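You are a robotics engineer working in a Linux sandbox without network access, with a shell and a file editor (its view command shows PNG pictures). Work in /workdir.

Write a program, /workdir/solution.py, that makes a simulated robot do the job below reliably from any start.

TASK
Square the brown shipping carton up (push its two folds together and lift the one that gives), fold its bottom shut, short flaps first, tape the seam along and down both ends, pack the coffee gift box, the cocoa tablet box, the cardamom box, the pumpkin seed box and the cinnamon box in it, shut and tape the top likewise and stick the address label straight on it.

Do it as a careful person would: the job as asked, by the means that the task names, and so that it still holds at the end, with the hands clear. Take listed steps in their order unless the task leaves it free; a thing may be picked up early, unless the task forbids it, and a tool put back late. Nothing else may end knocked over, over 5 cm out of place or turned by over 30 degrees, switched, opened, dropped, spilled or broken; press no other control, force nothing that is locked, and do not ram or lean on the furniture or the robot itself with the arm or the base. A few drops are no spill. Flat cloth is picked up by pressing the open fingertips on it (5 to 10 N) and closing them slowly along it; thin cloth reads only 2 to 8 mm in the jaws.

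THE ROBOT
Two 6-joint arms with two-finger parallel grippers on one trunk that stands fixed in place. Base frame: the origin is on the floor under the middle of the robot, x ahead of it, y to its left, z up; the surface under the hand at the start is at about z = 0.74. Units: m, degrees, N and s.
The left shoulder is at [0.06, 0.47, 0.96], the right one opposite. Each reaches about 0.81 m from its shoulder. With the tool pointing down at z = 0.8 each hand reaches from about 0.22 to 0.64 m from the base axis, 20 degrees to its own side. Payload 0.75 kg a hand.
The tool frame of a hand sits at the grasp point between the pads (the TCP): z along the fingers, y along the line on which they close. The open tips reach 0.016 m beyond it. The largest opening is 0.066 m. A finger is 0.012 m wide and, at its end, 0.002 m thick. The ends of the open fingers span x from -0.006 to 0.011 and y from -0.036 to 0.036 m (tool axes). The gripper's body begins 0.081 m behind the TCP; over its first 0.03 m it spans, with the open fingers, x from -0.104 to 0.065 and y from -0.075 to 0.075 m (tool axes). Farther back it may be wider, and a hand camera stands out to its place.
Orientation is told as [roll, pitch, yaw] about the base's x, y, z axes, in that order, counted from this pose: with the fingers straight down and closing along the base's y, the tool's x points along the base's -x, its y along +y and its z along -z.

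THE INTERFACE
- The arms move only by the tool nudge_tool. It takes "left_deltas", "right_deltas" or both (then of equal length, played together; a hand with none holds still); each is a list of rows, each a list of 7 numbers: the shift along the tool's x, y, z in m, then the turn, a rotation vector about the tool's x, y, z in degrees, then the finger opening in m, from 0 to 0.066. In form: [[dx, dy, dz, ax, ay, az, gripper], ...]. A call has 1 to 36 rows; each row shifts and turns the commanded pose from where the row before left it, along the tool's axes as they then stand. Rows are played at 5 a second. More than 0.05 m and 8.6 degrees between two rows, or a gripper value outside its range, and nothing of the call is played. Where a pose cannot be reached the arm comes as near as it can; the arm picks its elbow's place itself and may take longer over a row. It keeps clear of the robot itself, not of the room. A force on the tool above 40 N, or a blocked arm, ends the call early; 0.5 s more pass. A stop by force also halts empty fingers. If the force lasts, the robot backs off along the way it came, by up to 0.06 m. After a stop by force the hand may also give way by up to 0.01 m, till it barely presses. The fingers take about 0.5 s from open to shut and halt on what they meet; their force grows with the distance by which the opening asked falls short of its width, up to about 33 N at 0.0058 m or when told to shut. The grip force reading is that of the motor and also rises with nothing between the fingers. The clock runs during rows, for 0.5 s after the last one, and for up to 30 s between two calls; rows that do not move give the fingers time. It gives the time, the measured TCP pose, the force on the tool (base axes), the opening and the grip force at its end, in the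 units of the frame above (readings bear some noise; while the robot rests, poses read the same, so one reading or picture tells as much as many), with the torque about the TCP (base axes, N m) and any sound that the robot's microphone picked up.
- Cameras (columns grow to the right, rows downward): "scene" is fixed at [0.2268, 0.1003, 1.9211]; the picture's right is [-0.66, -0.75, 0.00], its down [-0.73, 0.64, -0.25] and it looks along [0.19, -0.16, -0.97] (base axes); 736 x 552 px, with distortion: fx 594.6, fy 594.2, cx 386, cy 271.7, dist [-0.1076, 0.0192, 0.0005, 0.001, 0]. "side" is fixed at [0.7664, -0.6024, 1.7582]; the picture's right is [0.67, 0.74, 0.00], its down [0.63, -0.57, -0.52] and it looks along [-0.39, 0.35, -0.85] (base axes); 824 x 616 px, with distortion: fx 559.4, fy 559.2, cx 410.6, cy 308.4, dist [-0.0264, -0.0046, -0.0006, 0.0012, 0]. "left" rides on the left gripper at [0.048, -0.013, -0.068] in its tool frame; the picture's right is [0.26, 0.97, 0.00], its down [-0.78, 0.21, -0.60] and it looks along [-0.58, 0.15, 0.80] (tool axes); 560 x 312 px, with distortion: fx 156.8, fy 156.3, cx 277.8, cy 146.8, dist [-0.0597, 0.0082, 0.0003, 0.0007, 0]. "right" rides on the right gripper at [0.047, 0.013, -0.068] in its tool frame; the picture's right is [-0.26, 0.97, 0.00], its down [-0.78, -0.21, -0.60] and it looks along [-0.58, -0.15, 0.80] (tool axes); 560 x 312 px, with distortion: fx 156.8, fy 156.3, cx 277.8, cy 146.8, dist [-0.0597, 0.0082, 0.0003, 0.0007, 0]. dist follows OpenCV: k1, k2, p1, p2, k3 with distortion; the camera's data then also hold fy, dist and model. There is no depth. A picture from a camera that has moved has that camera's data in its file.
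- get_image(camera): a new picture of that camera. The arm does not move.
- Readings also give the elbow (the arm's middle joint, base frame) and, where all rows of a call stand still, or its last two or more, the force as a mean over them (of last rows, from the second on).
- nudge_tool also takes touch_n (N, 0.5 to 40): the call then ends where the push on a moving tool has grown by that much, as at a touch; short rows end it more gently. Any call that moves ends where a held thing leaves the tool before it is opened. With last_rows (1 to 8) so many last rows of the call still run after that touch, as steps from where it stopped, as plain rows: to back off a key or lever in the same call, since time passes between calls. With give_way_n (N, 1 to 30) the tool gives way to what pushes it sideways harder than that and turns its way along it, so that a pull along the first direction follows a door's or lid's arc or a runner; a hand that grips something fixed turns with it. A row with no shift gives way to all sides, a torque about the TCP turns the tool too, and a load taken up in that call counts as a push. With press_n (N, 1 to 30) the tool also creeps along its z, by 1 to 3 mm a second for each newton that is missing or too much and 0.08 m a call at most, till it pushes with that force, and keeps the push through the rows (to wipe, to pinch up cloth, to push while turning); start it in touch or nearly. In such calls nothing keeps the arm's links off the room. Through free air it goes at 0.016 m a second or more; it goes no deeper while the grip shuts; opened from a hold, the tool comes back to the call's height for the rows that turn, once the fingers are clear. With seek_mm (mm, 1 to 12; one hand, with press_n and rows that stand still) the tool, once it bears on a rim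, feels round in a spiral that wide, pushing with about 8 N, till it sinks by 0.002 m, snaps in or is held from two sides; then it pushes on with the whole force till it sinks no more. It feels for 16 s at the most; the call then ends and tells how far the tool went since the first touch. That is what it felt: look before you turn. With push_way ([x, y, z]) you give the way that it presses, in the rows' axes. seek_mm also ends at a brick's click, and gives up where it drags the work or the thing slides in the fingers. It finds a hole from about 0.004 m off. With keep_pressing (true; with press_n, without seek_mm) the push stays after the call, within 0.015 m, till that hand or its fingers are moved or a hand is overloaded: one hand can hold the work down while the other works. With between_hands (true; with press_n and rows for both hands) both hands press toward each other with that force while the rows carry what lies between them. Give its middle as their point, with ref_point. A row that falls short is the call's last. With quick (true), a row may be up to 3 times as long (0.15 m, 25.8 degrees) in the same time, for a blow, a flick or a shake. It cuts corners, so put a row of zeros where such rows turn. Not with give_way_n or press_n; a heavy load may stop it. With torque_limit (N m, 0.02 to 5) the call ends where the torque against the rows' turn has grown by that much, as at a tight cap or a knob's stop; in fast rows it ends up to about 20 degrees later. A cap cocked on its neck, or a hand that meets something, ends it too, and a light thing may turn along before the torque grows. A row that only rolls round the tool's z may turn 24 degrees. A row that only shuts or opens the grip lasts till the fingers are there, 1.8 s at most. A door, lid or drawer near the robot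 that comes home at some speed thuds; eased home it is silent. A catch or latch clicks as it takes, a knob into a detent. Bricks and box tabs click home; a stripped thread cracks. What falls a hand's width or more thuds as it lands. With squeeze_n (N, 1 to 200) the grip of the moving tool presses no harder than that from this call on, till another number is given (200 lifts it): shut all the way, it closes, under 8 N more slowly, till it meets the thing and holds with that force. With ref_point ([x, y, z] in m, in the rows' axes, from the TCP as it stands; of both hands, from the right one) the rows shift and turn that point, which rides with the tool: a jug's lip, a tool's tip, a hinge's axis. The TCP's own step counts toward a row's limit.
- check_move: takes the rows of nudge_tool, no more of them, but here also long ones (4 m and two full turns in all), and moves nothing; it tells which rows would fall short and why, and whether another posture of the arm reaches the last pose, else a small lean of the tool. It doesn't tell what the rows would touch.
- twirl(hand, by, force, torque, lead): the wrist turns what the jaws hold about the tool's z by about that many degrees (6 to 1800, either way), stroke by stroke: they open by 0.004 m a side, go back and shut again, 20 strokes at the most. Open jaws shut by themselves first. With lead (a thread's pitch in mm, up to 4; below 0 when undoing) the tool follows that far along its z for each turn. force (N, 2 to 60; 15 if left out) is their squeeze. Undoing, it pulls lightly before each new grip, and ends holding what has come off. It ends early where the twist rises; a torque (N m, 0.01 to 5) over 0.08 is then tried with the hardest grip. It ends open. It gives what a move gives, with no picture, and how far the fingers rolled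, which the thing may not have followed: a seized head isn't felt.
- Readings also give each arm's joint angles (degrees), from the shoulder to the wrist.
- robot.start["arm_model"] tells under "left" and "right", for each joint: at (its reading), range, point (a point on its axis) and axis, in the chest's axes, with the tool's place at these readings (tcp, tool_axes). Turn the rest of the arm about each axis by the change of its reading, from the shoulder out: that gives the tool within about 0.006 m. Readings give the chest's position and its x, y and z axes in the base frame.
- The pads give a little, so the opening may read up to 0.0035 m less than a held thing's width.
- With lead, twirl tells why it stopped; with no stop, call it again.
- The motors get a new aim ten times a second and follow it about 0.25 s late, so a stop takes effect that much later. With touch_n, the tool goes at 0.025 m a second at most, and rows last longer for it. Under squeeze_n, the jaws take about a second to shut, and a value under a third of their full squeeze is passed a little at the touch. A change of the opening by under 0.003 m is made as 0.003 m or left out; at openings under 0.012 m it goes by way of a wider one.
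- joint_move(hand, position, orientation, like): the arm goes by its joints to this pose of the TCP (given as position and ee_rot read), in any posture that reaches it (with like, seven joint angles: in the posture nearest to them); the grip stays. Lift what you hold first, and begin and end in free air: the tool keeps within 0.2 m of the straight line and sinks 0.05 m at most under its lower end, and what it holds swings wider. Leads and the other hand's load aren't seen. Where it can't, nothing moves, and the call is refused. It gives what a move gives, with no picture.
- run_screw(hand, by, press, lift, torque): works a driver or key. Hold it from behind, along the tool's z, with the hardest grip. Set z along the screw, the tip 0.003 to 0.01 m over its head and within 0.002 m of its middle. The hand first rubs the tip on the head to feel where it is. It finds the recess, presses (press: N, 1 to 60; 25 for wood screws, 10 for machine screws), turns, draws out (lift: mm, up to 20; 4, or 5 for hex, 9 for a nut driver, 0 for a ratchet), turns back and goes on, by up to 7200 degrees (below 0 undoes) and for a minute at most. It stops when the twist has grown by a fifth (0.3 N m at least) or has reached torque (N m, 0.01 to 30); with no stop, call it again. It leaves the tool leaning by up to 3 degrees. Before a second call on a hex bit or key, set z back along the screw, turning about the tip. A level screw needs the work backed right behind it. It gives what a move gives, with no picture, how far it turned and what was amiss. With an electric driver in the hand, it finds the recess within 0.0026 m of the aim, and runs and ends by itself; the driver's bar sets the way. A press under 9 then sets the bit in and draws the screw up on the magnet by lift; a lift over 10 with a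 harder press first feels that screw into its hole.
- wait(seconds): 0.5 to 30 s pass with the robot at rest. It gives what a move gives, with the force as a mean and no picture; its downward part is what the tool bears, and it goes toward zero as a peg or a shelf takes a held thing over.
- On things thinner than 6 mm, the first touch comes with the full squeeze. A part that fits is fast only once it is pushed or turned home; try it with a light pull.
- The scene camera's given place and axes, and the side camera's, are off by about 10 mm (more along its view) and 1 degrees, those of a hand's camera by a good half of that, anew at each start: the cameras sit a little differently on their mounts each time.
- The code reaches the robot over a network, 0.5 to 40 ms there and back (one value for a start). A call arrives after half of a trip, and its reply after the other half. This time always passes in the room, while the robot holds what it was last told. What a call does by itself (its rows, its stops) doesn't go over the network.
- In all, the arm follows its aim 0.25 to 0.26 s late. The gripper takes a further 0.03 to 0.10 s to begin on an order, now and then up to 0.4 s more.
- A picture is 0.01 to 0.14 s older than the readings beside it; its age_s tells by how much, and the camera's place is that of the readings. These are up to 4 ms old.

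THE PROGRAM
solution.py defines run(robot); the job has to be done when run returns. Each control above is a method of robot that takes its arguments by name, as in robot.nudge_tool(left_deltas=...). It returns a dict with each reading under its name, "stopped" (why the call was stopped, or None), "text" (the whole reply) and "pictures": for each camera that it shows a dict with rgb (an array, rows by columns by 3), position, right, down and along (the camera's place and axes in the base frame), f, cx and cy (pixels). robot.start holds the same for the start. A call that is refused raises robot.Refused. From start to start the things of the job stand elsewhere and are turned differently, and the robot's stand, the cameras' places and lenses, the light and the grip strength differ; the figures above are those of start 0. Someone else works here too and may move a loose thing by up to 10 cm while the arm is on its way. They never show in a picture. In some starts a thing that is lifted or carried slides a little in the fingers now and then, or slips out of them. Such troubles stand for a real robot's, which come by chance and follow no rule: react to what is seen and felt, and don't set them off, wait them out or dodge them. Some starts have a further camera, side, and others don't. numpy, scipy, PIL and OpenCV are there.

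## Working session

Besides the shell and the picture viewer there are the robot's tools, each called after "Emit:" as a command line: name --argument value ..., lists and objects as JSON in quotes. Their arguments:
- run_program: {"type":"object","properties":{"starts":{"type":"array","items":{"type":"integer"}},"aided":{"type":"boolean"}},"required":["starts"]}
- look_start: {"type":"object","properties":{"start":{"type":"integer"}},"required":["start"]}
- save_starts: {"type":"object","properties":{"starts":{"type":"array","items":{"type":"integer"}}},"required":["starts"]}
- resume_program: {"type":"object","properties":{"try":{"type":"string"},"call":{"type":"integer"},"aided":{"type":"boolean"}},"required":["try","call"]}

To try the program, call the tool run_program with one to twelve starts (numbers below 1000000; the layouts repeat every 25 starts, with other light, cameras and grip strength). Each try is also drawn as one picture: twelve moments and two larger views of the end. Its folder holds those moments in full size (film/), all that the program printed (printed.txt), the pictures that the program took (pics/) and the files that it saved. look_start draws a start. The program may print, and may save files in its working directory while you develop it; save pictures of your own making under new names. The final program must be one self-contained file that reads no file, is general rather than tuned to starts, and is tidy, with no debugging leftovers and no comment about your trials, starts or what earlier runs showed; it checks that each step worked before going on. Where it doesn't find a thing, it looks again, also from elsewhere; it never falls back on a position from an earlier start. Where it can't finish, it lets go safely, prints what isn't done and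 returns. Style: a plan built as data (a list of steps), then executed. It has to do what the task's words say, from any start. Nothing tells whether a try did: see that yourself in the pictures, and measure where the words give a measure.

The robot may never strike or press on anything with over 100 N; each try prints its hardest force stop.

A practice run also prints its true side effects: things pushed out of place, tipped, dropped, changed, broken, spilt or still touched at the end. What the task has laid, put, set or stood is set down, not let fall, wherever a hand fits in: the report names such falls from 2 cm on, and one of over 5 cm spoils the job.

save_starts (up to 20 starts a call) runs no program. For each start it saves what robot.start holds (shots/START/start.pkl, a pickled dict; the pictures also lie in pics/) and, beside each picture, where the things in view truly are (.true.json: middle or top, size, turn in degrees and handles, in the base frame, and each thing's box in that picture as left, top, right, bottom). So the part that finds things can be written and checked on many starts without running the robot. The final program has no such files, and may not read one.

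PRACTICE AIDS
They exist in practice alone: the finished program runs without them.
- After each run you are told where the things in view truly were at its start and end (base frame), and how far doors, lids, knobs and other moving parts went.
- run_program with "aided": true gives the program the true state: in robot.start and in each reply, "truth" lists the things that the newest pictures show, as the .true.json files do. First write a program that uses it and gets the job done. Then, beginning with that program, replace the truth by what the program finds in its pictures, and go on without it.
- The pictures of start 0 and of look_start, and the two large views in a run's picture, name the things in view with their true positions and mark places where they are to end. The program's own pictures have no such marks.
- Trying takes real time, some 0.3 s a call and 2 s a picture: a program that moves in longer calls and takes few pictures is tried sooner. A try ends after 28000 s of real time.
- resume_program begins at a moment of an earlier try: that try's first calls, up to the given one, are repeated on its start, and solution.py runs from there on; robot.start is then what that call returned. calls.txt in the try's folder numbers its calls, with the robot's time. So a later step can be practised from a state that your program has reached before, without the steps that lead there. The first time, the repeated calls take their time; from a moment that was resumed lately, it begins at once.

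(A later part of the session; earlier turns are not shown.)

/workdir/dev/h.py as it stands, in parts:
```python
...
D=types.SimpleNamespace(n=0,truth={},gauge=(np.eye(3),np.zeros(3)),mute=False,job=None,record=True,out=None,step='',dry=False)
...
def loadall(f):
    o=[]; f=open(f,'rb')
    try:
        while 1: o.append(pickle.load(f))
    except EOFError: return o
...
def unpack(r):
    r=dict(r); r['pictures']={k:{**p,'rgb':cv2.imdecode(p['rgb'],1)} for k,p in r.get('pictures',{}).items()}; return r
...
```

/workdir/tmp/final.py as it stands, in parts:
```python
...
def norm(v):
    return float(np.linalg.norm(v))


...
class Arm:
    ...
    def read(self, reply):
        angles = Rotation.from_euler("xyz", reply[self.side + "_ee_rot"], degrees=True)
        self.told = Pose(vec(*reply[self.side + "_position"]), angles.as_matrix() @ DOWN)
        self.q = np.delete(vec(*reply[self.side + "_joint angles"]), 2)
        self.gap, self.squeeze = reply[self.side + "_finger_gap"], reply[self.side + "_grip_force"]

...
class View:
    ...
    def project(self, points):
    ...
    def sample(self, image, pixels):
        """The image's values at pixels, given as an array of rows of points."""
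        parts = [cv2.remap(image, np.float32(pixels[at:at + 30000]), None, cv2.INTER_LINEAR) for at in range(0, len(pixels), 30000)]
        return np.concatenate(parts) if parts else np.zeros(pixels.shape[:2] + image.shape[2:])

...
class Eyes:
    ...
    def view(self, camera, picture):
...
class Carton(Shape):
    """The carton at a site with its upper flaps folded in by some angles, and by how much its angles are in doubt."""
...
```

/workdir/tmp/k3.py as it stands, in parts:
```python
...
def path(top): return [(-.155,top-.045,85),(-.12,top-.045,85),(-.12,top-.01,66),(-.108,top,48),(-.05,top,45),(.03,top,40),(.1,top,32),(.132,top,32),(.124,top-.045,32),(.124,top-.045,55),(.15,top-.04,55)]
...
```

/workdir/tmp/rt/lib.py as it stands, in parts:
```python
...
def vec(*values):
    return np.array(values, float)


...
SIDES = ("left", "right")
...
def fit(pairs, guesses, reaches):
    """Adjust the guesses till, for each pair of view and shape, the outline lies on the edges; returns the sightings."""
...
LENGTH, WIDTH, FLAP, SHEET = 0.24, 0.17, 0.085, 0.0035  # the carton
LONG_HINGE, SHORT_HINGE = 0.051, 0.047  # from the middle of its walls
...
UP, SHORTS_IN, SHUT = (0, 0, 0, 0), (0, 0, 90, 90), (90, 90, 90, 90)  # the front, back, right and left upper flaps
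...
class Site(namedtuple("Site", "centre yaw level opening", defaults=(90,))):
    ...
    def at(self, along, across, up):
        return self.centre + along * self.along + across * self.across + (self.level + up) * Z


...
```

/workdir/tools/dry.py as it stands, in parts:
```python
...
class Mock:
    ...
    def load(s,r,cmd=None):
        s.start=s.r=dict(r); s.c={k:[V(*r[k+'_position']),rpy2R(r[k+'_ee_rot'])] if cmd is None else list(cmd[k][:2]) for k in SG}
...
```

```bash
cd /workdir && cat src/f_square.py src/g_fold.py
```

```text
# --------------------------------------------------------------------------- squaring the carton up

AJAR = 15  # so far the lying carton stays open, at least, once its creases have given
FIRST_SITE = Site(vec(0.39, -0.06, 0), 105, ON_FLAPS, 45)  # where it is stood up
CRAMPED = 0.36  # with the wrist nearer to the shoulder, an arm cannot press well along the table


def at_flat(site, way, y, z, lean, x=0):
    """The left fingertips (way 1) or the right ones, so far to their own side of the lying carton and over the table."""
    axes = rot_z(site.yaw)
    return tips_at(site.centre + axes @ vec(x - 0.015, way * y, TABLE + z), axes @ aim(vec(0, -way * sin(lean), -cos(lean)), x=way * Y), 0.04)


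def make_room(job):
    """Slide the flat carton away from where it cramps an arm, or from a thing that leaves no room beside its folds."""
    rig, start = job.rig, job.site

    def beside(site, out):
        return at_flat(site, 1, LENGTH / 2 + out, 0, 7), at_flat(site, -1, LENGTH / 2 + WIDTH + out, 0, 7)

    def pressing(site, z):
        return at_flat(site, 1, 0.06, z, 5), at_flat(site, -1, 0.16, z, 5)

    room = clearance(np.vstack([hand_at(pose) for pose in beside(start, -0.01)]), job.obstacles(job.loose))[0]
    cramped = min(map(Arm.reach, rig.arms.values(), beside(start, 0))) < CRAMPED
    if start.level != LYING or start.opening > 5 or (room > -0.007 and not cramped):
        return
    end = start._replace(centre=vec(0.46, start.centre[1], 0), yaw=0) if cramped else start
    end = job.room_for(end, *beside(end, 0.017), margin=0)
    beyond = end._replace(centre=end.centre + 0.008 * unit(end.centre - start.centre + 1e-9))
    rig.swing(PARKED, PARKED)
    rig.swing(*pressing(start, 0.12))
    rig.move(*pressing(start, 0.03))
    rig.settle()
    rig.move(*pressing(start, 0), step=0.003)
    rig.follow([pressing(beyond, -0.002), pressing(end, 0.03)], step=0.005)
    rig.back_off(0.12)
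    job.inspect(Carton(end, wall_doubt=0))
    angles('slid to %s' % mm(end.centre))


def open_carton(job):
    """Push the folds of the flat carton together and lift the right one, so that the creases give."""
    rig, (origin, yaw, level, opening) = job.rig, job.site
    if level != LYING or opening > AJAR:
        return
    axes, hand, ajar = rot_z(yaw), partial(at_flat, job.site), opening if opening > 5 else 0
    shift = np.clip(origin[1] + 0.06, 0.02, 0.15)  # lets both hands reach when the walls stand
    outward = max(0.335 - (origin + axes @ vec(-0.1, -0.076, 0))[0], 0)  # leaves room for a hand at the near flaps

    def at_folds(out, left_z, right_z, lean=5, angle=ajar):
        return (hand(1, LENGTH / 2 + out, left_z, lean),
                hand(-1, LENGTH / 2 + WIDTH * cos(angle) + out, right_z + WIDTH * sin(angle), lean))

    def opened(angle, x, slack=0):
        slid, share = shift * ramp(angle, 30, 90), ramp(angle, 35, 85)
        return (hand(1, LENGTH / 2 - 0.06 * share * cos(angle) + slack - slid, 0.06 * share * sin(angle), 15 + 23 * share, x),
                hand(-1, LENGTH / 2 + WIDTH * cos(angle) + 0.002 + slid, WIDTH * sin(angle) - 0.02 * share, 15 + 13 * share, x))

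    def squeezed(angle, force):
        """Fingers at the table bear on it, or they would ride up over the folds."""
        left, right = at_folds(0.001, 0, 0.001, 15, max(angle, ajar))
        push = force * unit(right.p - left.p)
        return rig.left.pushing(left, push - 2.5 * Z), rig.right.pushing(right, -push - (0 if angle else 1.5) * Z)

    rig.swing(PARKED, PARKED)
    rig.swing(*at_folds(-0.01, 0.12, 0.12))
    rig.move(*at_folds(-0.005, 0.03, 0.035))
    rig.settle()
    rig.follow([at_folds(0, 0.018, 0.022), at_folds(0.017, 0.015, 0.018), at_folds(0.017, -0.001, -0.002)], step=0.005)
    rig.move(*squeezed(0, 6), step=0.005)
    for force in (21, 27, 32):
        rig.move(*squeezed(0, force), step=0.005, rest=2)
        forces('push')
        apart = norm(rig.left.tips - rig.right.tips)
        require(ajar or apart > LENGTH + WIDTH - 0.012, "the fingers have slipped over the carton's folds")
        rig.follow([squeezed(8, force), squeezed(16, force), squeezed(23, 0.7 * force)], step=0.003)
        forces('lift')
        if ajar or norm(rig.left.tips - rig.right.tips) < apart - 0.0035 or DRY:
            break
        rig.move(*squeezed(0, 8), step=0.005)
    else:
        raise Trouble("the carton's creases do not give")
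    rig.follow([opened(angle, outward * ramp(angle, 35, 85)) for angle in (30, 40, 50, 60, 70, 80, 86)], step=0.008)
    forces('wide'); angles('wide')
    rig.follow([opened(angle, outward, 0.02) for angle in (76, 65, 50, 35)], step=0.012)
    rig.back_off(0.15)
    job.inspect(*(Carton(Site(origin + outward * axes[:, 0], yaw, LYING, angle), wall_doubt=12) for angle in (24, 6)))
    require(job.site.opening > AJAR, "the carton has stayed flat")


def holds_flap(arm):
    return 0.001 < arm.gap < 0.006


def stand_carton_up(job):
    """Take the carton by its upper bottom flap and stand it on its top flaps."""
    rig, (centre, yaw, level, opening) = job.rig, job.site
    if level != LYING:
        return
    origin, axes = centre + TABLE * Z, rot_z(yaw)
    site = FIRST_SITE
    edge, grip = (LONG_HINGE + FLAP) * X, vec(-0.101, -0.095, SHEET + WIDTH * sin(opening))
    slant = 32 + 14 * ramp(centre[1], 0.05, 0.13)  # of the fingers on the flap: it lets the hand reach farther to the left

    def raised(angle, pitch, gap=0):
        return Pose(origin + axes @ (edge + rot_y(angle) @ (grip - edge)), axes @ rot_y(pitch) @ aim(heading(slant), y=-Z), gap)

    def carried(angle, lift):
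        """The flap gives under the carton's weight, so the fingers turn ahead of it."""
        pose, share = raised(angle, angle + 7), ramp(angle, 24, 80)
        foot, turn = origin + axes @ edge, site.yaw - 90 - yaw
        shift = flat(site.at(grip[1] + WIDTH * cos(opening), WIDTH / 2, 0) - foot - rot_z(turn) @ (raised(90, 90).p - foot))
        return Pose(foot + shift * share + rot_z(turn * share) @ (pose.p - foot) + lift * Z, rot_z(turn * share) @ pose.R, 0)

    site, astride = job.room_for(site, right=carried(90, 0.02), margin=0.035), shifted(raised(0, 45, OPEN), -0.012 * axes[:, 0])
    rig.swing(right=[shifted(backed(astride, 0.06), 0.08 * Z), backed(astride, 0.06)])
    rig.settle("right")
    rig.move(right=[astride, raised(8, 40, 0.05), raised(16, 34, 0.03), raised(24, 32)], step=0.012, rest=4)
    angles('pinch %.4f'%rig.right.gap)
    require(holds_flap(rig.right), "the flap is not between the fingers")
    rig.move(right=[carried(55, 0.025), carried(72, 0.06), carried(90, 0.085), carried(90, 0.04)], step=0.015, turn=4, rest=3, by_joints=True)
    angles('hang %s'%mm(site.centre))
    hanging = rig.right.lag[2]
    for lift in np.arange(0.025, -0.011, -0.007):
        rig.move(right=carried(90, lift), step=0.007, rest=0)
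        if rig.right.lag[2] > hanging + 0.006:
            break
    angles('up %.3f'%lift)
    rig.grip(right=0.03)
    rig.move(right=backed(rig.right.goal, 0.09))
    job.inspect(*(Carton(site._replace(opening=angle), wall_doubt=8) for angle in (30, 45)), Carton(job.site))
    require(job.site.level == ON_FLAPS, "the carton does not stand")


def pinching_short_flaps(site, up, gap):
    return [Pose(site.at(way * LENGTH / 2, way * 0.01, up), aim(site.across * sin(tilt) - Z * cos(tilt), x=-site.across), gap)
            for way, tilt in ((1, 12), (-1, 18))]


def pinch_flaps(rig, pinching):
    """Bring both hands down over two standing flaps and close them."""
    rig.swing(*(backed(pose, 0.07) for pose in pinching(0.113, 0.04)))
    rig.settle()
    rig.move(*pinching(0.113, 0.04), step=0.012)
    rig.grip(left=0, right=0)
    require(all(map(holds_flap, rig.arms.values())), "a flap is not between the fingers")


def set_down(rig, pinching):
    rig.move(*pinching(0.106, 0), step=0.005)
    rig.grip(left=0.03, right=0.03)
    rig.back_off(0.07)


def square_carton(job):
    """Hold the carton by its short flaps and bend it past square, as it springs back."""
    rig = job.rig
    if abs(job.site.opening - 90) < 12:
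        return
    pinch_flaps(rig, partial(pinching_short_flaps, job.site))
    square = job.room_for(Site(vec(0.41, -0.015, 0), 92, ON_FLAPS))
    past = job.room_for(Site(square.centre, 88, ON_FLAPS, 143))
    stages = [vec(*site.centre, site.yaw, site.opening) for site in (job.site, square, past, square)]
    for one, other in zip(stages, stages[1:]):
        rig.follow([pinching_short_flaps(Site(v[:3], v[3], ON_FLAPS, v[4]), 0.128, 0) for v in np.linspace(one, other, 5)],
                   step=0.012, turn=5)
        angles('stage')
    set_down(rig, partial(pinching_short_flaps, square))
    job.inspect(*(Carton(square._replace(opening=angle), wall_doubt=8) for angle in (87, 70)))
    require(abs(job.site.opening - 90) < 12, "the carton is not square")


# --------------------------------------------------------------------------- folding flaps

WORK_SITE = Site(vec(0.42, -0.03, 0), 157, ON_FLAPS)
TRAPPED = 104  # so far the left hand goes to hold the back flap down


def on_flap(hinge, outward, angle, radius, off):
    """A point so far off the outer face of a flap that is folded in by that angle."""
    return hinge + radius * (Z * cos(angle) - outward * sin(angle)) + (off + SHEET / 2) * (outward * cos(angle) + Z * sin(angle))


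def on_short_flap(site, way, angle, radius, pitch, off=0, across=0, gap=0):
    """Fingertips on the short flap at the left hand's end (way 1) or at the right hand's (way -1)."""
    point = on_flap(site.at(way * LENGTH / 2, across, SHORT_HINGE), way * site.along, angle, radius,
                    off + 0.005 * abs(sin(pitch - angle)))
    return tips_at(point, pointing(yaw_of(-way * site.along), pitch, -1), gap)


def come_down_to(rig, poses, height=0.06):
    rig.swing(*(pose and shifted(pose, height * Z) for pose in poses))
    rig.move(*poses)
    rig.settle(*(side for side, pose in zip(SIDES, poses) if pose))


def card_shows(view, site, alongs, acrosses):
    """Whether the view has card at those places in the carton's upper opening, as far as they are in sight."""
    points = np.array([site.at(along, across, LONG_HINGE) for along, across in grid(alongs, acrosses)])
    points = points[view.shows(points)]
    log('lid', len(points), len(points) and evidence(view, "card", points[None])[0])
    return len(points) < 10 or evidence(view, "card", points[None])[0] > 0.65


def fold_bottom_short_flaps(job):
    """Fold both short flaps in, and then far down into the carton so that they stay level."""
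    rig, site = job.rig, job.site

    def astride(angle, off=0):
        """One finger stays outside the front flap and so keeps the carton square."""
        return [on_short_flap(site, way, angle, 0.065, 70, off, -WIDTH / 2, 0.03) for way in (1, -1)]

    def midway(angle, radius, pitch, off=0):
        return [on_short_flap(site, way, angle, radius, pitch, off) for way in (1, -1)]

    come_down_to(rig, astride(0, 0.025))
    rig.follow([astride(angle) for angle in (0, 15, 30, 45, 60, 75, 88)], step=0.006)
    angles('in')
    rig.follow([astride(angle) for angle in (70, 50, 30, 15)], step=0.012)
    rig.back_off(0.07)
    angles('out')
    come_down_to(rig, midway(30, 0.06, 68, 0.012))
    stroke = [midway(*stage) for stage in ((50, 0.06, 72), (70, 0.06, 78), (90, 0.055, 82), (110, 0.05, 86),
                                           (140, 0.045, 92), (160, 0.045, 98), (175, 0.045, 103), (190, 0.045, 104))]
    rig.follow(stroke, step=0.007)
    angles('deep')
    rig.follow(stroke[4::-1], step=0.012)
    rig.back_off(0.08)
    view = job.inspect(Carton(site, SHORTS_IN))
    require(all(card_shows(view, job.site, way * np.arange(0.05, 0.066, 0.005), np.arange(-0.05, 0.051, 0.005)) for way in (1, -1)),
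            "a short flap has sprung back")


def pinching_long_flaps(site, up, gap):
    return [Pose(site.at(way * along, way * WIDTH / 2, up), aim(-Z * cos(tilt) - site.along * sin(tilt), x=way * site.along), gap)
            for way, along, tilt in ((1, 0.042, 30), (-1, 0.03, 0))]


def move_carton(job, site):
    """Carry the carton by its long flaps to the site, unless it stands there or these are folded already."""
    rig, start, end, flaps = job.rig, job.site, job.room_for(site), job.carton.flaps
    if (norm(end.centre - start.centre) < 0.012 and abs(end.yaw - start.yaw) < 4) or flaps[:2].max() > 10:
        return
    pinch_flaps(rig, partial(pinching_long_flaps, start))
    rig.follow([pinching_long_flaps(Site(v[:3], v[3], site.level), 0.129, 0)
                for v in np.linspace((*start.centre, start.yaw), (*end.centre, end.yaw), 6)], step=0.012, turn=5)
    set_down(rig, partial(pinching_long_flaps, end))
    job.inspect(Carton(end, flaps), Carton(start, flaps))
    require(norm(job.site.centre - end.centre) < 0.03 and abs(job.site.yaw - end.yaw) < 8, "the carton has not come to its place")


def leaning(site, back, out):
    """The left hand's axes, with its wrist by these angles toward the robot's end of the seam and toward the back wall."""
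    return aim(-Z - tan(back) * site.along - tan(out) * site.across, y=site.across)


def on_long_flaps(site, angle, along, off=0):
    """The left fingertips on the back flap, so far along the seam, and the right ones on the middle of the front flap."""
    back, front = (on_flap(site.at(at, way * WIDTH / 2, LONG_HINGE), way * site.across, angle, 0.06, off + 0.003)
                   for way, at in ((1, along), (-1, 0)))
    return (tips_at(back, leaning(site, 35, np.interp(angle, (0, 45, 90), (28, 22, 10))), 0),
            tips_at(front, pointing(site.yaw - 90, 56), 0))


def on_seam(site, up, along=0, across=0, gap=0.05, back=48, out=0):
    """The left fingertips on both sides of the seam."""
    return tips_at(site.at(along, across, LONG_HINGE + up), leaning(site, back, out), gap)


def lid_shows(view, site, way):
    """Whether the back flap (way 1) or the front one (way -1) covers the gap between the short flaps."""
    return card_shows(view, site, np.arange(-0.025, 0.026, 0.005), way * np.arange(0.015, 0.066, 0.005))


def fold_long_flaps(job, along=0):
    """Fold both long flaps down, and leave the left hand holding them; it may be holding the back one already."""
    rig, site = job.rig, job.site
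    held = TRAPPED if norm(rig.left.tips - site.at(0, 0, LONG_HINGE)) < 0.12 else 0
    back, front = on_long_flaps(site, 0, along, 0.024)
    come_down_to(rig, (None if held else back, front))
    rig.follow([(on_long_flaps(site, max(angle, held), along)[0], on_long_flaps(site, angle, along)[1])
                for angle in (0, 15, 30, 45, 60, 75, 90, 100)], step=0.006)
    angles('long')
    aside, along = tips_at(site.at(along / 2 - 0.035, -0.045, LONG_HINGE - 0.015), pointing(site.yaw - 90, 56), 0), max(along, 0.03)
    rig.move(on_seam(site, -0.015, along, 0.02, 0, 40, 10), aside, step=0.006)
    rig.move(left=on_seam(site, -0.005, along, 0, 0.05, 44, 10), step=0.006, rest=3)
    rig.move(left=on_seam(site, -0.022, along), step=0.006)
    rig.move(right=backed(aside, 0.12), step=0.015)
    rig.move(left=on_seam(site, -0.027, along), step=0.006)
    log('tips',mm(rig.left.tips-site.at(along,0,LONG_HINGE)))
    rig.swing(right=PARKED)
    view = job.glance()
    require(view and abs(rig.left.tips[2] - site.level - LONG_HINGE) < 0.012 and all(lid_shows(view, job.site, way) for way in (1, -1)),
            "the long flaps do not lie flat")
```

```bash
cd /workdir && cat src/c_sight.py; sed -n 1,155p src/a_geometry.py | grep -v '^$'
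```

```text
# --------------------------------------------------------------------------- pictures

WORK_AREA = grid(np.arange(0.3, 0.72, 0.01), np.arange(-0.65, 0.65, 0.01), [TABLE])
WHITE = (0.11, -0.09)  # the tint that overexposed pixels have lost


def covers(blocks, eye, rays):
    """Whether each ray from the eye meets any of the blocks."""
    hit = np.zeros(len(rays), bool)
    for centre, inverse in zip(blocks[:, 0], np.linalg.inv(blocks[:, 1:])):
        start, way = ((eye - centre) @ inverse)[:, None], inverse.T @ rays.T + 1e-12
        one, other = (-1 - start) / way, (1 - start) / way
        hit |= np.maximum(np.minimum(one, other).max(0), 0) < np.maximum(one, other).min(0)
    return hit


class View:
    """One picture, its camera, and its colours told relative to the blue of the table."""

    def __init__(self, picture, arm, guesses):
        self.rgb = picture["rgb"].astype(np.float32)
        self.focal = vec(picture["f"], picture.get("fy", picture["f"]))
        self.centre = vec(picture["cx"], picture["cy"])
        self.dist = vec(*picture.get("dist", [0] * 5))
        self.given = Pose(vec(*picture["position"]), np.array([picture["right"], picture["down"], picture["along"]]).T)
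        self.arm, self.guesses = arm, guesses
        if arm:
            self.told, self.q, self.gap = arm.told, arm.q, arm.gap
            self.given = Pose((self.given.p - arm.told.p) @ arm.told.R, arm.told.R.T @ self.given.R)
        self.state = self.tool = self.eye = self.axes = self.colours = None
        self.shades = {}
        self.place()

    def place(self):
        """Put the camera where the guesses have it: the first moves it on its mount, the last with its hand."""
        state = np.concatenate([guess.value for guess in self.guesses])
        if not np.array_equal(state, self.state):
            self.state, self.eye, self.axes = state, self.given.p + state[:3], rotation(state[3:6]) @ self.given.R
            if self.arm:
                p, R, _ = self.arm.corrected(self.told, self.q)
                self.tool = Pose(p + state[-6:-3], rotation(state[-3:]) @ R)
                self.eye, self.axes = self.tool.p + self.tool.R @ self.eye, self.tool.R @ self.axes

    def project(self, points):
        local = (points - self.eye) @ self.axes
        x, y = np.clip(local[..., :2] / np.maximum(local[..., 2:], 1e-3), -3.5, 3.5).T
        k1, k2, p1, p2, k3 = self.dist
        r = x * x + y * y
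        radial = 1 + r * (k1 + r * (k2 + r * k3))
        return np.array([x * radial + 2 * p1 * x * y + p2 * (r + 2 * x * x),
                         y * radial + p1 * (r + 2 * y * y) + 2 * p2 * x * y]).T * self.focal + self.centre

    def rays(self, pixels):
        ideal = ((np.asarray(pixels, float) - self.centre) / self.focal).reshape(-1, 1, 2)
        plain = cv2.undistortPointsIter(ideal, np.eye(3), self.dist, None, None, (cv2.TERM_CRITERIA_COUNT, 20, 0))
        return np.insert(plain[:, 0], 2, 1, axis=1) @ self.axes.T

    def sample(self, image, pixels):
        """The image's values at pixels, given as an array of rows of points."""
        parts = [cv2.remap(image, np.float32(pixels[at:at + 30000]), None, cv2.INTER_LINEAR) for at in range(0, len(pixels), 30000)]
        return np.concatenate(parts) if parts else np.zeros(pixels.shape[:2] + image.shape[2:])

    def hide(self, blocks):
        """Note which pixels the blocks stand before."""
        height, width = self.rgb.shape[:2]
        pixels = grid(np.arange(2, height, 4), np.arange(2, width, 4))[:, ::-1]
        covered = covers(blocks, self.eye, self.rays(pixels)).reshape(len(range(2, height, 4)), -1)
        clear = cv2.resize(np.float32(~covered), (width, height))
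        clear[[0, -1]] = clear[:, [0, -1]] = 0
        self.shades["clear"] = cv2.erode(np.float32(clear > 0.5), np.ones((7, 7)))

    def shows(self, points):
        ahead = (points - self.eye) @ self.axes[:, 2] > 0.02
        return ahead & (self.sample(self.shades["clear"], self.project(points)[:, None])[:, 0] > 0.5)

    def balance(self, table=None):
        """Tell each pixel's log red and log blue over green and its light relative to the table's; returns these."""
        logs = np.log(cv2.GaussianBlur(self.rgb, (0, 0), 0.7) + 8)
        colours = np.dstack([logs[..., 0] - logs[..., 1], logs[..., 2] - logs[..., 1], logs.mean(2)])
        shown = WORK_AREA[self.shows(WORK_AREA)]
        if len(shown) > 100:
            seen = self.sample(colours, self.project(shown)[:, None])[:, 0]
            seen = seen[seen[:, 2] > np.percentile(seen[:, 2], 90) - 0.8]
            blueness = seen[:, 1] - seen[:, 0]
            if table is None:
                table = np.median(seen[blueness > np.percentile(blueness, 85) - 0.15], axis=0)
            alike = seen[np.linalg.norm(seen[:, :2] - table[:2], axis=1) < 0.12]
            if len(alike) > 30:
                table = vec(*table[:2], np.median(alike[:, 2]))
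        self.colours = np.float32(colours - table)
        glare = cv2.GaussianBlur(ramp(self.rgb.max(2), 238, 252) * ramp(self.rgb.min(2), 200, 230), (0, 0), 0.7)
        self.colours[..., :2] += glare[..., None] * (WHITE - self.colours[..., :2])
        return table

    def shade(self, name):
        """How much each pixel is of the named colour, from 0 to 1."""
        if name not in self.shades:
            self.shades[name] = 1 - self.shade(name[4:]) if name.startswith("not ") \
                else np.float32(COLOURS[name](*self.colours.transpose(2, 0, 1)))
        return self.shades[name]


COLOURS = {
    "table": lambda red, blue, light: (ramp(np.abs(red - blue + 0.04 + 0.05 * light), 0.2, 0.13) * ramp(np.abs(red + blue), 0.17, 0.09)
                                       * ramp(light, -1.4, -1.1)),
    "card": lambda red, blue, light: (ramp(red - blue, 0.3, 0.45) * ramp(red - blue, 1.6, 1.35) * ramp(red, -0.05, 0.05)
                                      * ramp(blue + 0.6 * red, 0.05, -0.05) * ramp(light, -1.5, -1.2)),
    "red": lambda red, blue, light: ramp(red + 0.6 * blue, 0.35, 0.55),
    "tape": lambda red, blue, light: ndimage.grey_closing(ramp(red - blue, 0.85, 1.15), 7),  # across its glints
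    "dark": lambda red, blue, light: ramp(light, -0.55, -0.85),
    "white": lambda red, blue, light: (np.maximum(ramp(light, -0.25, 0.05) * ramp(red - blue, 0.05, 0.11), ramp(light, 0.15, 0.24))
                                       * ramp(red - blue, 0.5, 0.42)),
}


class Shape(Guess):
    """A thing made of blocks, which follow from some numbers; the first three are x, y and yaw."""

    def __init__(self, build, colours, value, spread):
        super().__init__(value, spread)
        self.build, self.colours, self.built = build, colours, (None, None)

    @property
    def blocks(self):
        if self.built[0] != tuple(self.value):
            self.built = tuple(self.value), self.build(*self.value)
        return self.built[1]

    @property
    def centre(self):
        return flat(self.value)

    @property
    def yaw(self):
        return self.value[2]

    def outline(self, view, spacing=0.008):
        """A function that gives points along its outline in the view; their tangents, and the way outward."""
        blocks, index, local, along = self.blocks, [], [], []
        for number, lengths in enumerate(np.linalg.norm(blocks[:, 1:], axis=2)):
            for axis, count in enumerate((2 * lengths / spacing).astype(int)):
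                for corner in ((1, 1), (1, -1), (-1, 1), (-1, -1)):
                    local += [(1, *corner[:axis], (2 * k + 1) / count - 1, *corner[axis:]) for k in range(count)]
                index += [number] * 4 * count
                along += [axis + 1] * 4 * count
        index, local = np.array(index), np.array(local)
        points, tangents = np.einsum("nk,nkd->nd", local, blocks[index]), blocks[index, along]
        rays = points - view.eye
        aside = np.cross(rays, tangents)
        aside /= np.linalg.norm(aside, axis=1)[:, None]
        hair = aside * np.linalg.norm(rays, axis=1)[:, None] * 0.4 / view.focal[0]
        this, that = covers(blocks, view.eye, rays + hair), covers(blocks, view.eye, rays - hair)
        keep = (this != that) & view.shows(points)
        index, local = index[keep], local[keep]
        return (lambda: np.einsum("nk,nkd->nd", local, self.blocks[index]), tangents[keep],
                np.where(this[:, None], -aside, aside)[keep])


class Fingers:
    """The outline of the open fingers in their own hand's camera, the nearer finger first."""
    colours = ("dark", "not dark")
    CORNERS = np.array([[(0.0143, 0.0415, -0.009), (0.0084, 0.0325, TIP), (-0.0028, 0.033, TIP), (-0.017, 0.0368, -0.024)],
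                        [(0.0155, -0.0352, -0.009), (0.008, -0.0325, TIP), (-0.0024, -0.033, TIP), (-0.0016, -0.0267, -0.024)]])

    def outline(self, view):
        corners, steps = self.CORNERS * (1, view.arm.sign, 1), np.r_[0:0.9:12j, 1.25:1.75:4j, 2.08:2.99:14j]
        tangents = np.diff(corners, axis=1)[:, steps.astype(int)]
        points = corners[:, steps.astype(int)] + tangents * (steps % 1)[:, None]
        outward = points - corners.mean(1, keepdims=True)
        return (lambda: view.tool.p + points.reshape(-1, 3) @ view.tool.R.T,
                tangents.reshape(-1, 3) @ view.tool.R.T, outward.reshape(-1, 3) @ view.tool.R.T)


class Sighting:
    """The places where a view shows the edges of a shape, looked for within reach pixels of its outline."""

    def __init__(self, view, shape, reach):
        view.place()
        self.view, self.shape = view, shape
        self.points, tangents, outward = shape.outline(view)
        self.found = np.zeros(len(tangents), bool)
        self.normals = self.places = np.zeros((0, 2))
        if len(tangents):
            pixels, ahead, beside = (view.project(self.points() + 0.002 * way) for way in (0, tangents, outward))
            normals = (ahead - pixels)[:, ::-1] * (1, -1)
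            normals *= (np.sign((normals * (beside - pixels)).sum(1)) / (np.linalg.norm(normals, axis=1) + 1e-12))[:, None]
            self.look_along(pixels, normals, reach)

    def look_along(self, pixels, normals, reach):
        view, offsets = self.view, np.arange(-reach - 5, reach + 5.1, 0.5)
        lines = pixels[:, None] + offsets[:, None] * normals[:, None]
        inside, outside = (ndimage.uniform_filter1d(view.sample(view.shade(name), lines), 5, axis=1)
                           for name in self.shape.colours)
        merit = inside[:, 5:-15] * outside[:, 16:-4] * (1 - 0.5 * outside[:, 5:-15])
        best = np.argmax(merit * (1 - 0.25 * np.abs(offsets[10:-10]) / reach)
                         + 0.1 * (outside[:, 12:-8] - outside[:, 8:-12]), axis=1)
        places = pixels + offsets[best + 10, None] * normals
        for _ in range(2):
            profile = view.sample(view.rgb, places[:, None] + np.arange(-3, 3.1, 0.5)[:, None] * normals[:, None])
            profile -= profile[:, -2:].mean(1, keepdims=True)
            contrast = profile[:, :2].mean(1)
            share = np.einsum("nkc,nc->nk", profile, contrast) / ((contrast ** 2).sum(1)[:, None] + 1)
            places += (0.5 * np.clip(share, 0, 1).sum(1, keepdims=True) - 3.25) * normals
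        self.found = (merit[np.arange(len(best)), best] > 0.45) & (np.linalg.norm(contrast, axis=1) > 12)
        self.normals, self.places = normals[self.found], places[self.found]

    def misses(self):
        """By how many pixels the outline lies outside the edges found for it."""
        self.view.place()
        return ((self.view.project(self.points()[self.found]) - self.places) * self.normals).sum(1)


def fit(pairs, guesses, reaches):
    """Adjust the guesses till, for each pair of view and shape, the outline lies on the edges; returns the sightings."""
    columns = [(guess, k) for guess in guesses for k in np.flatnonzero(guess.spread)]
    spread = vec(*(guess.spread[k] for guess, k in columns))
    for reach in reaches:
        sightings = [Sighting(view, shape, reach) for view, shape in pairs]
        for scale in (reach / 3, reach / 6):
            misses = [sighting.misses() for sighting in sightings]
            slopes = [np.zeros((len(part), len(columns))) for part in misses]
            for column, (guess, k) in enumerate(columns):
                guess.value[k] += 0.01 * guess.spread[k]
                for sighting, part, slope in zip(sightings, misses, slopes):
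                    if len(part) and (guess is sighting.shape or guess in sighting.view.guesses):
                        slope[:, column] = (sighting.misses() - part) / 0.01
                guess.value[k] -= 0.01 * guess.spread[k]
            misses, slopes = np.concatenate(misses), np.vstack(slopes)
            drift, step = vec(*(guess.value[k] - guess.prior[k] for guess, k in columns)) / spread, 0 * spread
            for _ in range(5):
                weighted = slopes.T / (1 + ((misses + slopes @ step) / max(scale, 0.5)) ** 2) / max(reach / 4, 1) ** 2
                step = -np.linalg.solve(weighted @ slopes + np.eye(len(columns)), weighted @ misses + drift)
            for (guess, k), change in zip(columns, step * spread):
                guess.value[k] += change
    return sightings


def match(sightings):
    """The share of the outline in sight that lies on edges."""
    return sum((np.abs(s.misses()) < 1.2).sum() for s in sightings) / (sum(len(s.found) for s in sightings) + 4)


def laid(points, places):
    """For each place (x, y, yaw) the points turned and shifted to it."""
    spots = (points[:, 0] + 1j * points[:, 1]) * np.exp(1j * np.radians(places[:, 2:])) + places[:, :1] + 1j * places[:, 1:2]
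    return np.dstack([spots.real, spots.imag, np.broadcast_to(points[:, 2], spots.shape)])


def evidence(view, name, points):
    """How much the view has the colour at rows of points, on average for each row; hidden points count as a third."""
    clear = view.shades["clear"]
    return view.sample(view.shade(name) * clear + (1 - clear) / 3 - 1 / 3, view.project(points)).mean(1) + 1 / 3


def likelihoods(view, shape, places, grain):
    """For each place, how well the colours on both sides of the shape's outline suit its standing there."""
    shown, view.shades["clear"] = view.shades["clear"], np.ones_like(view.shades["clear"])
    points, _, outward = shape.outline(view)
    view.shades["clear"] = shown
    every = max(len(outward) // 40, 1)
    return sum(evidence(view, name, laid(((points() + way * grain * outward - shape.centre) @ rot_z(shape.yaw))[::every], places))
               for name, way in zip(shape.colours, (-1, 1))) / 2


class Eyes:
    """Takes pictures and keeps what is known of the cameras."""

    def __init__(self, rig):
        self.rig = rig
        self.scene = Guess([0] * 6, [0.008, 0.008, 0.012, 0.7, 0.7, 0.7])
        self.tables = {}  # the table's colour in each camera

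    def look(self, camera="scene"):
        return self.view(camera, self.rig.call("get_image", camera=camera)["pictures"][camera])

    def view(self, camera, picture):
        own = self.rig.arms.get(camera)
        slack = Guess([0] * 6, [0.0007] * 3 + [0.12] * 3)
        view = View(picture, own, [own.mount, own.offsets, own.seat, slack] if own else [self.scene])
        view.hide(np.vstack([arm.blocks(arm.q, arm.gap)[np.r_[:6, 11] if arm is own else slice(None)]
                             for arm in self.rig.arms.values()]))
        self.tables[camera] = view.balance(self.tables.get(camera))
        return view
"""Assembles a flat shipping carton, packs five boxes in it, tapes it shut and labels it.
Lengths are in metres and angles in degrees, in the robot's base frame.
"""
import re
from collections import namedtuple
from copy import deepcopy
from functools import partial
import cv2
import numpy as np
from scipy import ndimage
from scipy.optimize import least_squares
from scipy.spatial import cKDTree
from scipy.spatial.transform import Rotation
# --------------------------------------------------------------------------- geometry
X, Y, Z = np.eye(3)
DOWN = np.diag([-1.0, 1.0, -1.0])  # tool axes with the fingers straight down
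TABLE = 0.74
TIP = 0.016  # the fingertips reach this far beyond the tool's centre point
OPEN = 0.066
Pose = namedtuple("Pose", "p R gap", defaults=(None, None))  # None keeps that part as it is
class Trouble(Exception):
    """A step did not work."""
def require(condition, complaint):
    if not condition:
        raise Trouble(complaint)
def vec(*values):
    return np.array(values, float)
def norm(v):
    return float(np.linalg.norm(v))
def unit(v):
    return np.asarray(v, float) / norm(v)
def sin(angle):
    return np.sin(np.radians(angle))
def cos(angle):
    return np.cos(np.radians(angle))
def tan(angle):
    return np.tan(np.radians(angle))
def wrap(angle, period=360):
    return (angle + period / 2) % period - period / 2
def heading(yaw):
    return vec(cos(yaw), sin(yaw), 0)
def yaw_of(v):
    return float(np.degrees(np.arctan2(v[1], v[0])))
def flat(p):
    return vec(p[0], p[1], 0)
def rot_x(a):
    return np.array([[1, 0, 0], [0, cos(a), -sin(a)], [0, sin(a), cos(a)]])
def rot_y(a):
    return np.array([[cos(a), 0, sin(a)], [0, 1, 0], [-sin(a), 0, cos(a)]])
def rot_z(a):
    return np.array([[cos(a), -sin(a), 0], [sin(a), cos(a), 0], [0, 0, 1]])
def rotvec(R):
    return Rotation.from_matrix(R).as_rotvec(degrees=True)
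def rotation(v):
    return cv2.Rodrigues(np.radians(np.asarray(v, float)))[0]
def aim(z, x=None, y=None):
    """Tool axes with the fingers along z and the tool's x (or y) as near as can be to x (or y)."""
    z = unit(z)
    if y is None:
        y = np.cross(z, x)
    y = unit(y - z * (z @ y))
    return np.column_stack([np.cross(y, z), y, z])
def pointing(yaw, pitch, flip=1):
    """Tool axes pointing toward yaw and pitch below level, the fingers side by side."""
    return aim(heading(yaw) * cos(pitch) - Z * sin(pitch), y=flip * heading(yaw + 90))
def tips_at(point, R, gap=None):
    return Pose(point - TIP * R[:, 2], R, gap)
def backed(pose, distance, gap=None):
    """The pose drawn back along its fingers."""
    return Pose(pose.p - distance * pose.R[:, 2], pose.R, pose.gap if gap is None else gap)
def shifted(pose, offset, gap=None):
    return Pose(pose.p + offset, pose.R, pose.gap if gap is None else gap)
def between(a, b, share):
    return Pose(a.p + (b.p - a.p) * share, a.R @ rotation(rotvec(a.R.T @ b.R) * share), b.gap)
def ramp(value, low, high):
    return np.clip((value - low) / (high - low), 0, 1)
def grid(*ranges):
    return np.stack(np.meshgrid(*ranges, indexing="ij"), -1).reshape(-1, len(ranges))
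def block(centre, axes, half):
    """A cuboid as four rows: its centre and its three half edges."""
    return np.vstack([centre, (axes * half).T])
def span(low, high):
    return block(np.add(low, high) / 2, np.eye(3), np.abs(np.subtract(high, low)) / 2)
def placed(blocks, origin, axes):
    blocks = np.asarray(blocks) @ axes.T
    blocks[:, 0] += origin
    return blocks
class Guess:
    """Numbers that pictures are to pin down, and how far off they may be beforehand."""
    def __init__(self, value, spread):
        self.value, self.prior, self.spread = vec(*value), vec(*value), vec(*spread)
```

```bash
cd /workdir && cat tmp/ev_tape.py; cat tools/sub.py; ls runs/121_start3015/tape*; python - <<'E'
import cv2,glob
f=sorted(glob.glob('/workdir/runs/121_start3015/tape*'))
im=cv2.imread(f[3]); print(f[3],im.shape)
cv2.imwrite('/workdir/tmp/m.png',im)
E
```

```text
exec(open('/workdir/dev/h.py').read())
D.record=False; D.out=sys.stdout
if not os.path.exists('tmp/tape_cases.pkl'):
    cases=[]
    for d in sorted(glob.glob('runs/11[2-9]_*')+glob.glob('runs/12*')):
        if not os.path.exists(d+'/marks.pkl'): continue
        run=os.path.basename(d); M=loadall(d+'/marks.pkl'); RR=loadall(d+'/replies.pkl'); R={n:(k,r) for n,k,r in RR}
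        for a,b in zip(M,M[1:]):
            if a[1]!='check_tape': continue
            ims=[n for n in range(a[0]+1,b[0]+1) if R[n][0]=='get_image']
            if len(ims)!=3: continue
            cases.append((run,a[0],b[3],{k:v for k,v in R[ims[1]-1][1].items() if k not in('truth','pictures')},[R[n][1]['pictures'] for n in ims[1:]]))
    pickle.dump(cases,open('tmp/tape_cases.pkl','wb'))
def profile(view,site,way,ups):
    lanes=np.array([site.at(way*(LENGTH+SHEET)/2,0,up) for up in ups])[:,None]+np.outer((-0.016,-0.005,0.005,0.016,-0.055,0.055),site.across)
    red=view.sample(view.colours,view.project(lanes.reshape(-1,3)).reshape(len(lanes),-1,2))[...,0]
    return red[:,:4].mean(1)-np.median(red[:,4:])
ups=np.arange(.07,-.03,-.001); O=[]
for run,n,blob,last,P in pickle.load(open('tmp/tape_cases.pkl','rb')):
    job,_,_=pickle.loads(blob); o=[]
    for arm in job.rig.arms.values(): arm.read(last)
    for side,way,p in zip(SIDES,(1,-1),P):
        v=job.eyes.view(side,unpack({'pictures':p})['pictures'][side])
        for k in (0,1):
            c=Carton(job.site,SHUT,0,0)
            m=match(fit([(v,c)],[c],(6,3))) if k else 0
            pr=profile(v,c.site,way,ups); on=pr>pr[25:60].max()/2; i=np.flatnonzero(on[20:])+20
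            lo=i[-1]; hi=35
            while hi>0 and on[hi-1]: hi-=1
            o+=[ups[hi]*1000,ups[lo]*1000,profile(v,c.site,way,(0.038, 0.028, 0.017, 0.004)).min()*100]
    O.append(o)
    if min(o[2::3])<11: print(run,n,np.round(o).astype(int))
O=np.array(O); print(len(O)); print(np.median(O,0).round(1),O.std(0).round(1),O.min(0).round(1),O.max(0).round(1),sep='\n')
def sub(f,a,b,n=1):
    f='/workdir/src/'+f if '/' not in f else f
    s=open(f).read(); assert s.count(a)>=1,(f,a); assert n==0 or s.count(a)==1,('many',f,a); open(f,'w').write(s.replace(a,b))
def redef(f,name,new):
    """replace a top-level function"""
    import re
    f='/workdir/src/'+f; s=open(f).read(); i=s.index('def %s('%name); m=re.search(r'\n\n\n',s[i:])
    open(f,'w').write(s[:i]+new.strip('\n')+(s[i+m.start():] if m else '\n'))
runs/121_start3015/tape181.jpg
runs/121_start3015/tape183.jpg
runs/121_start3015/tape184.jpg
runs/121_start3015/tape429.jpg
runs/121_start3015/tape510.jpg
runs/121_start3015/tape591.jpg
runs/121_start3015/tape674.jpg
/workdir/runs/121_start3015/tape429.jpg (552, 736, 3)
```

View /workdir/tmp/m.png

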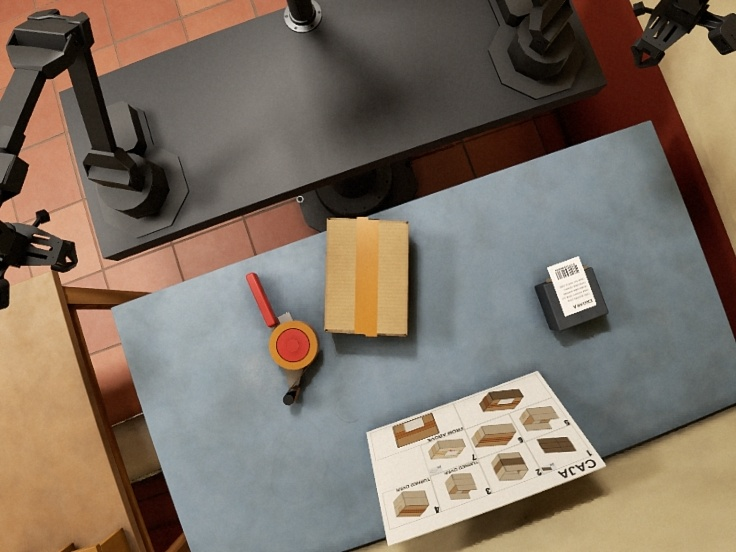

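```bash
cd /workdir && cat > tmp/ev_tape2.py <<'E'
exec(open('/workdir/dev/h.py').read())
D.record=False; D.out=sys.stdout
if not os.path.exists('tmp/tape_cases2.pkl'):
    cases=[]
    for d in sorted(glob.glob('runs/11[2-9]_*')+glob.glob('runs/12*')):
        if not os.path.exists(d+'/marks.pkl'): continue
        run=os.path.basename(d); M=loadall(d+'/marks.pkl'); RR=loadall(d+'/replies.pkl'); R={n:(k,r) for n,k,r in RR}
        for a,b in zip(M,M[1:]):
            if a[1]!='check_tape': continue
            ims=[n for n in range(a[0]+1,b[0]+1) if R[n][0]=='get_image']
            rd=lambda n:{k:v for k,v in R[n-1][1].items() if k not in('truth','pictures')}
            cases.append((run,a[0],b[3],rd(ims[0]),rd(ims[1]) if len(ims)>1 else None,[R[n][1]['pictures'] for n in ims]))
    pickle.dump(cases,open('tmp/tape_cases2.pkl','wb'))
def diffs(view,site,middles,lanes=(-0.016,-0.005,0.005,0.016,-0.055,0.055)):
    L=np.array(middles)[:,None]+np.outer(lanes,site.across)
    c=view.sample(view.colours,view.project(L.reshape(-1,3)).reshape(len(L),-1,2))
    return c[:,:4].mean(1)-c[:,4:].mean(1)
W=vec(1,1,.6); O=[]
for run,n,blob,r0,r1,P in pickle.load(open('tmp/tape_cases2.pkl','rb')):
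    job,_,_=pickle.loads(blob); site=job.site
    if 'left_position' not in r0: continue
    for arm in job.rig.arms.values(): arm.read(r0)
    v=job.eyes.view('scene',unpack({'pictures':P[0]})['pictures']['scene'])
    mid=[site.at(a,0,LONG_HINGE) for a in np.linspace(-.11,.11,12)]
    d=diffs(v,site,mid); m=np.linalg.norm(d*W,axis=1)
    neg=np.linalg.norm(diffs(v,site,mid,(.04,.046,.052,.058,-.055,.07))*W,axis=1)
    o=[m.min(),neg.min(),np.median(neg)]
    if r1 and len(P)==3:
        for arm in job.rig.arms.values(): arm.read(r1)
        for side,way,p in zip(SIDES,(1,-1),P[1:]):
            v=job.eyes.view(side,unpack({'pictures':p})['pictures'][side]); c=Carton(job.site,SHUT,0,0); fit([(v,c)],[c],(6,3))
            f=lambda ups:np.linalg.norm(diffs(v,c.site,[c.site.at(way*(LENGTH+SHEET)/2,0,up) for up in ups])*W,axis=1)
            o+=[f((.038,.028,.017,.004)).min(),f((-.03,)).min()]
        O.append(o)
    if o[0]<.2 or min(o[3::2]+[1])<.2: print(run,n,np.round(o,2),d[m.argmin()].round(2))
O=np.array(O); print(len(O)); print(np.median(O,0).round(2),O.min(0).round(2),O.max(0).round(2),sep='\n')
E
python tmp/ev_tape2.py
```

```text
112_start12 184 [0.63 0.01 0.02 0.71 0.01 0.12 0.02] [ 0.16 -0.58 -0.28]
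112_start15 185 [0.62 0.01 0.02 0.8  0.01 0.15 0.01] [ 0.2  -0.56 -0.29]
112_start9 193 [0.63 0.01 0.02 0.69 0.   0.16 0.01] [ 0.16 -0.59 -0.28]
114_start17 179 [0.65 0.01 0.03 0.71 0.01 0.13 0.  ] [ 0.18 -0.6  -0.3 ]
114_start19 185 [0.62 0.   0.02 0.72 0.01 0.2  0.02] [ 0.15 -0.58 -0.27]
114_start20 183 [0.63 0.   0.03 0.77 0.01 0.12 0.03] [ 0.19 -0.58 -0.29]
116_start17 178 [0.64 0.01 0.03 0.73 0.01 0.13 0.01] [ 0.19 -0.58 -0.29]
116_start20 185 [0.63 0.01 0.03 0.74 0.01 0.09 0.  ] [ 0.19 -0.58 -0.29]
116_start22 181 [0.43 0.01 0.02 0.74 0.01 0.12 0.02] [ 0.11 -0.4  -0.18]
116_start4 228 [0.65 0.   0.03 0.74 0.01 0.13 0.01] [ 0.16 -0.61 -0.29]
117_start0 181 [0.59 0.01 0.03 0.79 0.   0.18 0.01] [ 0.15 -0.54 -0.26]
117_start21 183 [0.66 0.01 0.02 0.8  0.01 0.11 0.01] [ 0.21 -0.6  -0.31]
117_start21 418 [0.66 0.   0.01 0.8  0.58 0.2  0.22] [ 0.22 -0.59 -0.32]
118_start1005 355 [0.56 0.01 0.02 0.8  0.   0.15 0.02] [ 0.18 -0.5  -0.26]
118_start1011 188 [0.63 0.01 0.02 0.72 0.01 0.2  0.01] [ 0.14 -0.59 -0.27]
118_start1011 411 [0.61 0.01 0.01 0.69 0.46 0.19 0.5 ] [ 0.13 -0.57 -0.29]
118_start1012 177 [0.65 0.01 0.02 0.69 0.01 0.09 0.02] [ 0.12 -0.62 -0.29]
118_start1024 180 [0.62 0.   0.02 0.72 0.   0.15 0.01] [ 0.13 -0.58 -0.27]
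118_start5 180 [0.48 0.01 0.02 0.8  0.   0.12 0.01] [ 0.17 -0.43 -0.22]
121_start3003 181 [0.63 0.01 0.03 0.8  0.01 0.15 0.02] [ 0.21 -0.56 -0.3 ]
121_start3004 195 [0.63 0.   0.02 0.74 0.01 0.1  0.  ] [ 0.15 -0.59 -0.28]
121_start3009 195 [0.51 0.01 0.02 0.81 0.02 0.19 0.01] [ 0.18 -0.46 -0.25]
121_start3010 184 [0.67 0.01 0.03 0.86 0.01 0.18 0.01] [ 0.2  -0.61 -0.3 ]
121_start3014 181 [0.65 0.01 0.02 0.83 0.01 0.17 0.01] [ 0.2  -0.59 -0.3 ]
121_start3015 180 [0.2  0.   0.03 0.8  0.01 0.13 0.01] [ 0.09 -0.18 -0.06]
121_start3015 428 [0.08 0.   0.01] [ 0.06 -0.06  0.01]
121_start3015 509 [0.09 0.   0.01] [ 0.05 -0.07  0.  ]
121_start3015 590 [0.09 0.   0.02] [ 0.06 -0.07  0.  ]
121_start3015 673 [0.1  0.   0.02] [ 0.06 -0.08 -0.  ]
121_start3016 181 [0.64 0.01 0.03 0.83 0.01 0.2  0.01] [ 0.18 -0.59 -0.29]
121_start3020 180 [0.65 0.01 0.03 0.84 0.01 0.12 0.03] [ 0.2  -0.59 -0.31]
121_start3022 178 [0.61 0.01 0.03 0.8  0.01 0.14 0.03] [ 0.18 -0.56 -0.28]
80
[0.62 0.01 0.02 0.77 0.02 0.23 0.04]
[0.2  0.   0.01 0.3  0.   0.09 0.  ]
[0.69 0.02 0.03 0.9  0.84 0.41 0.5 ]
```

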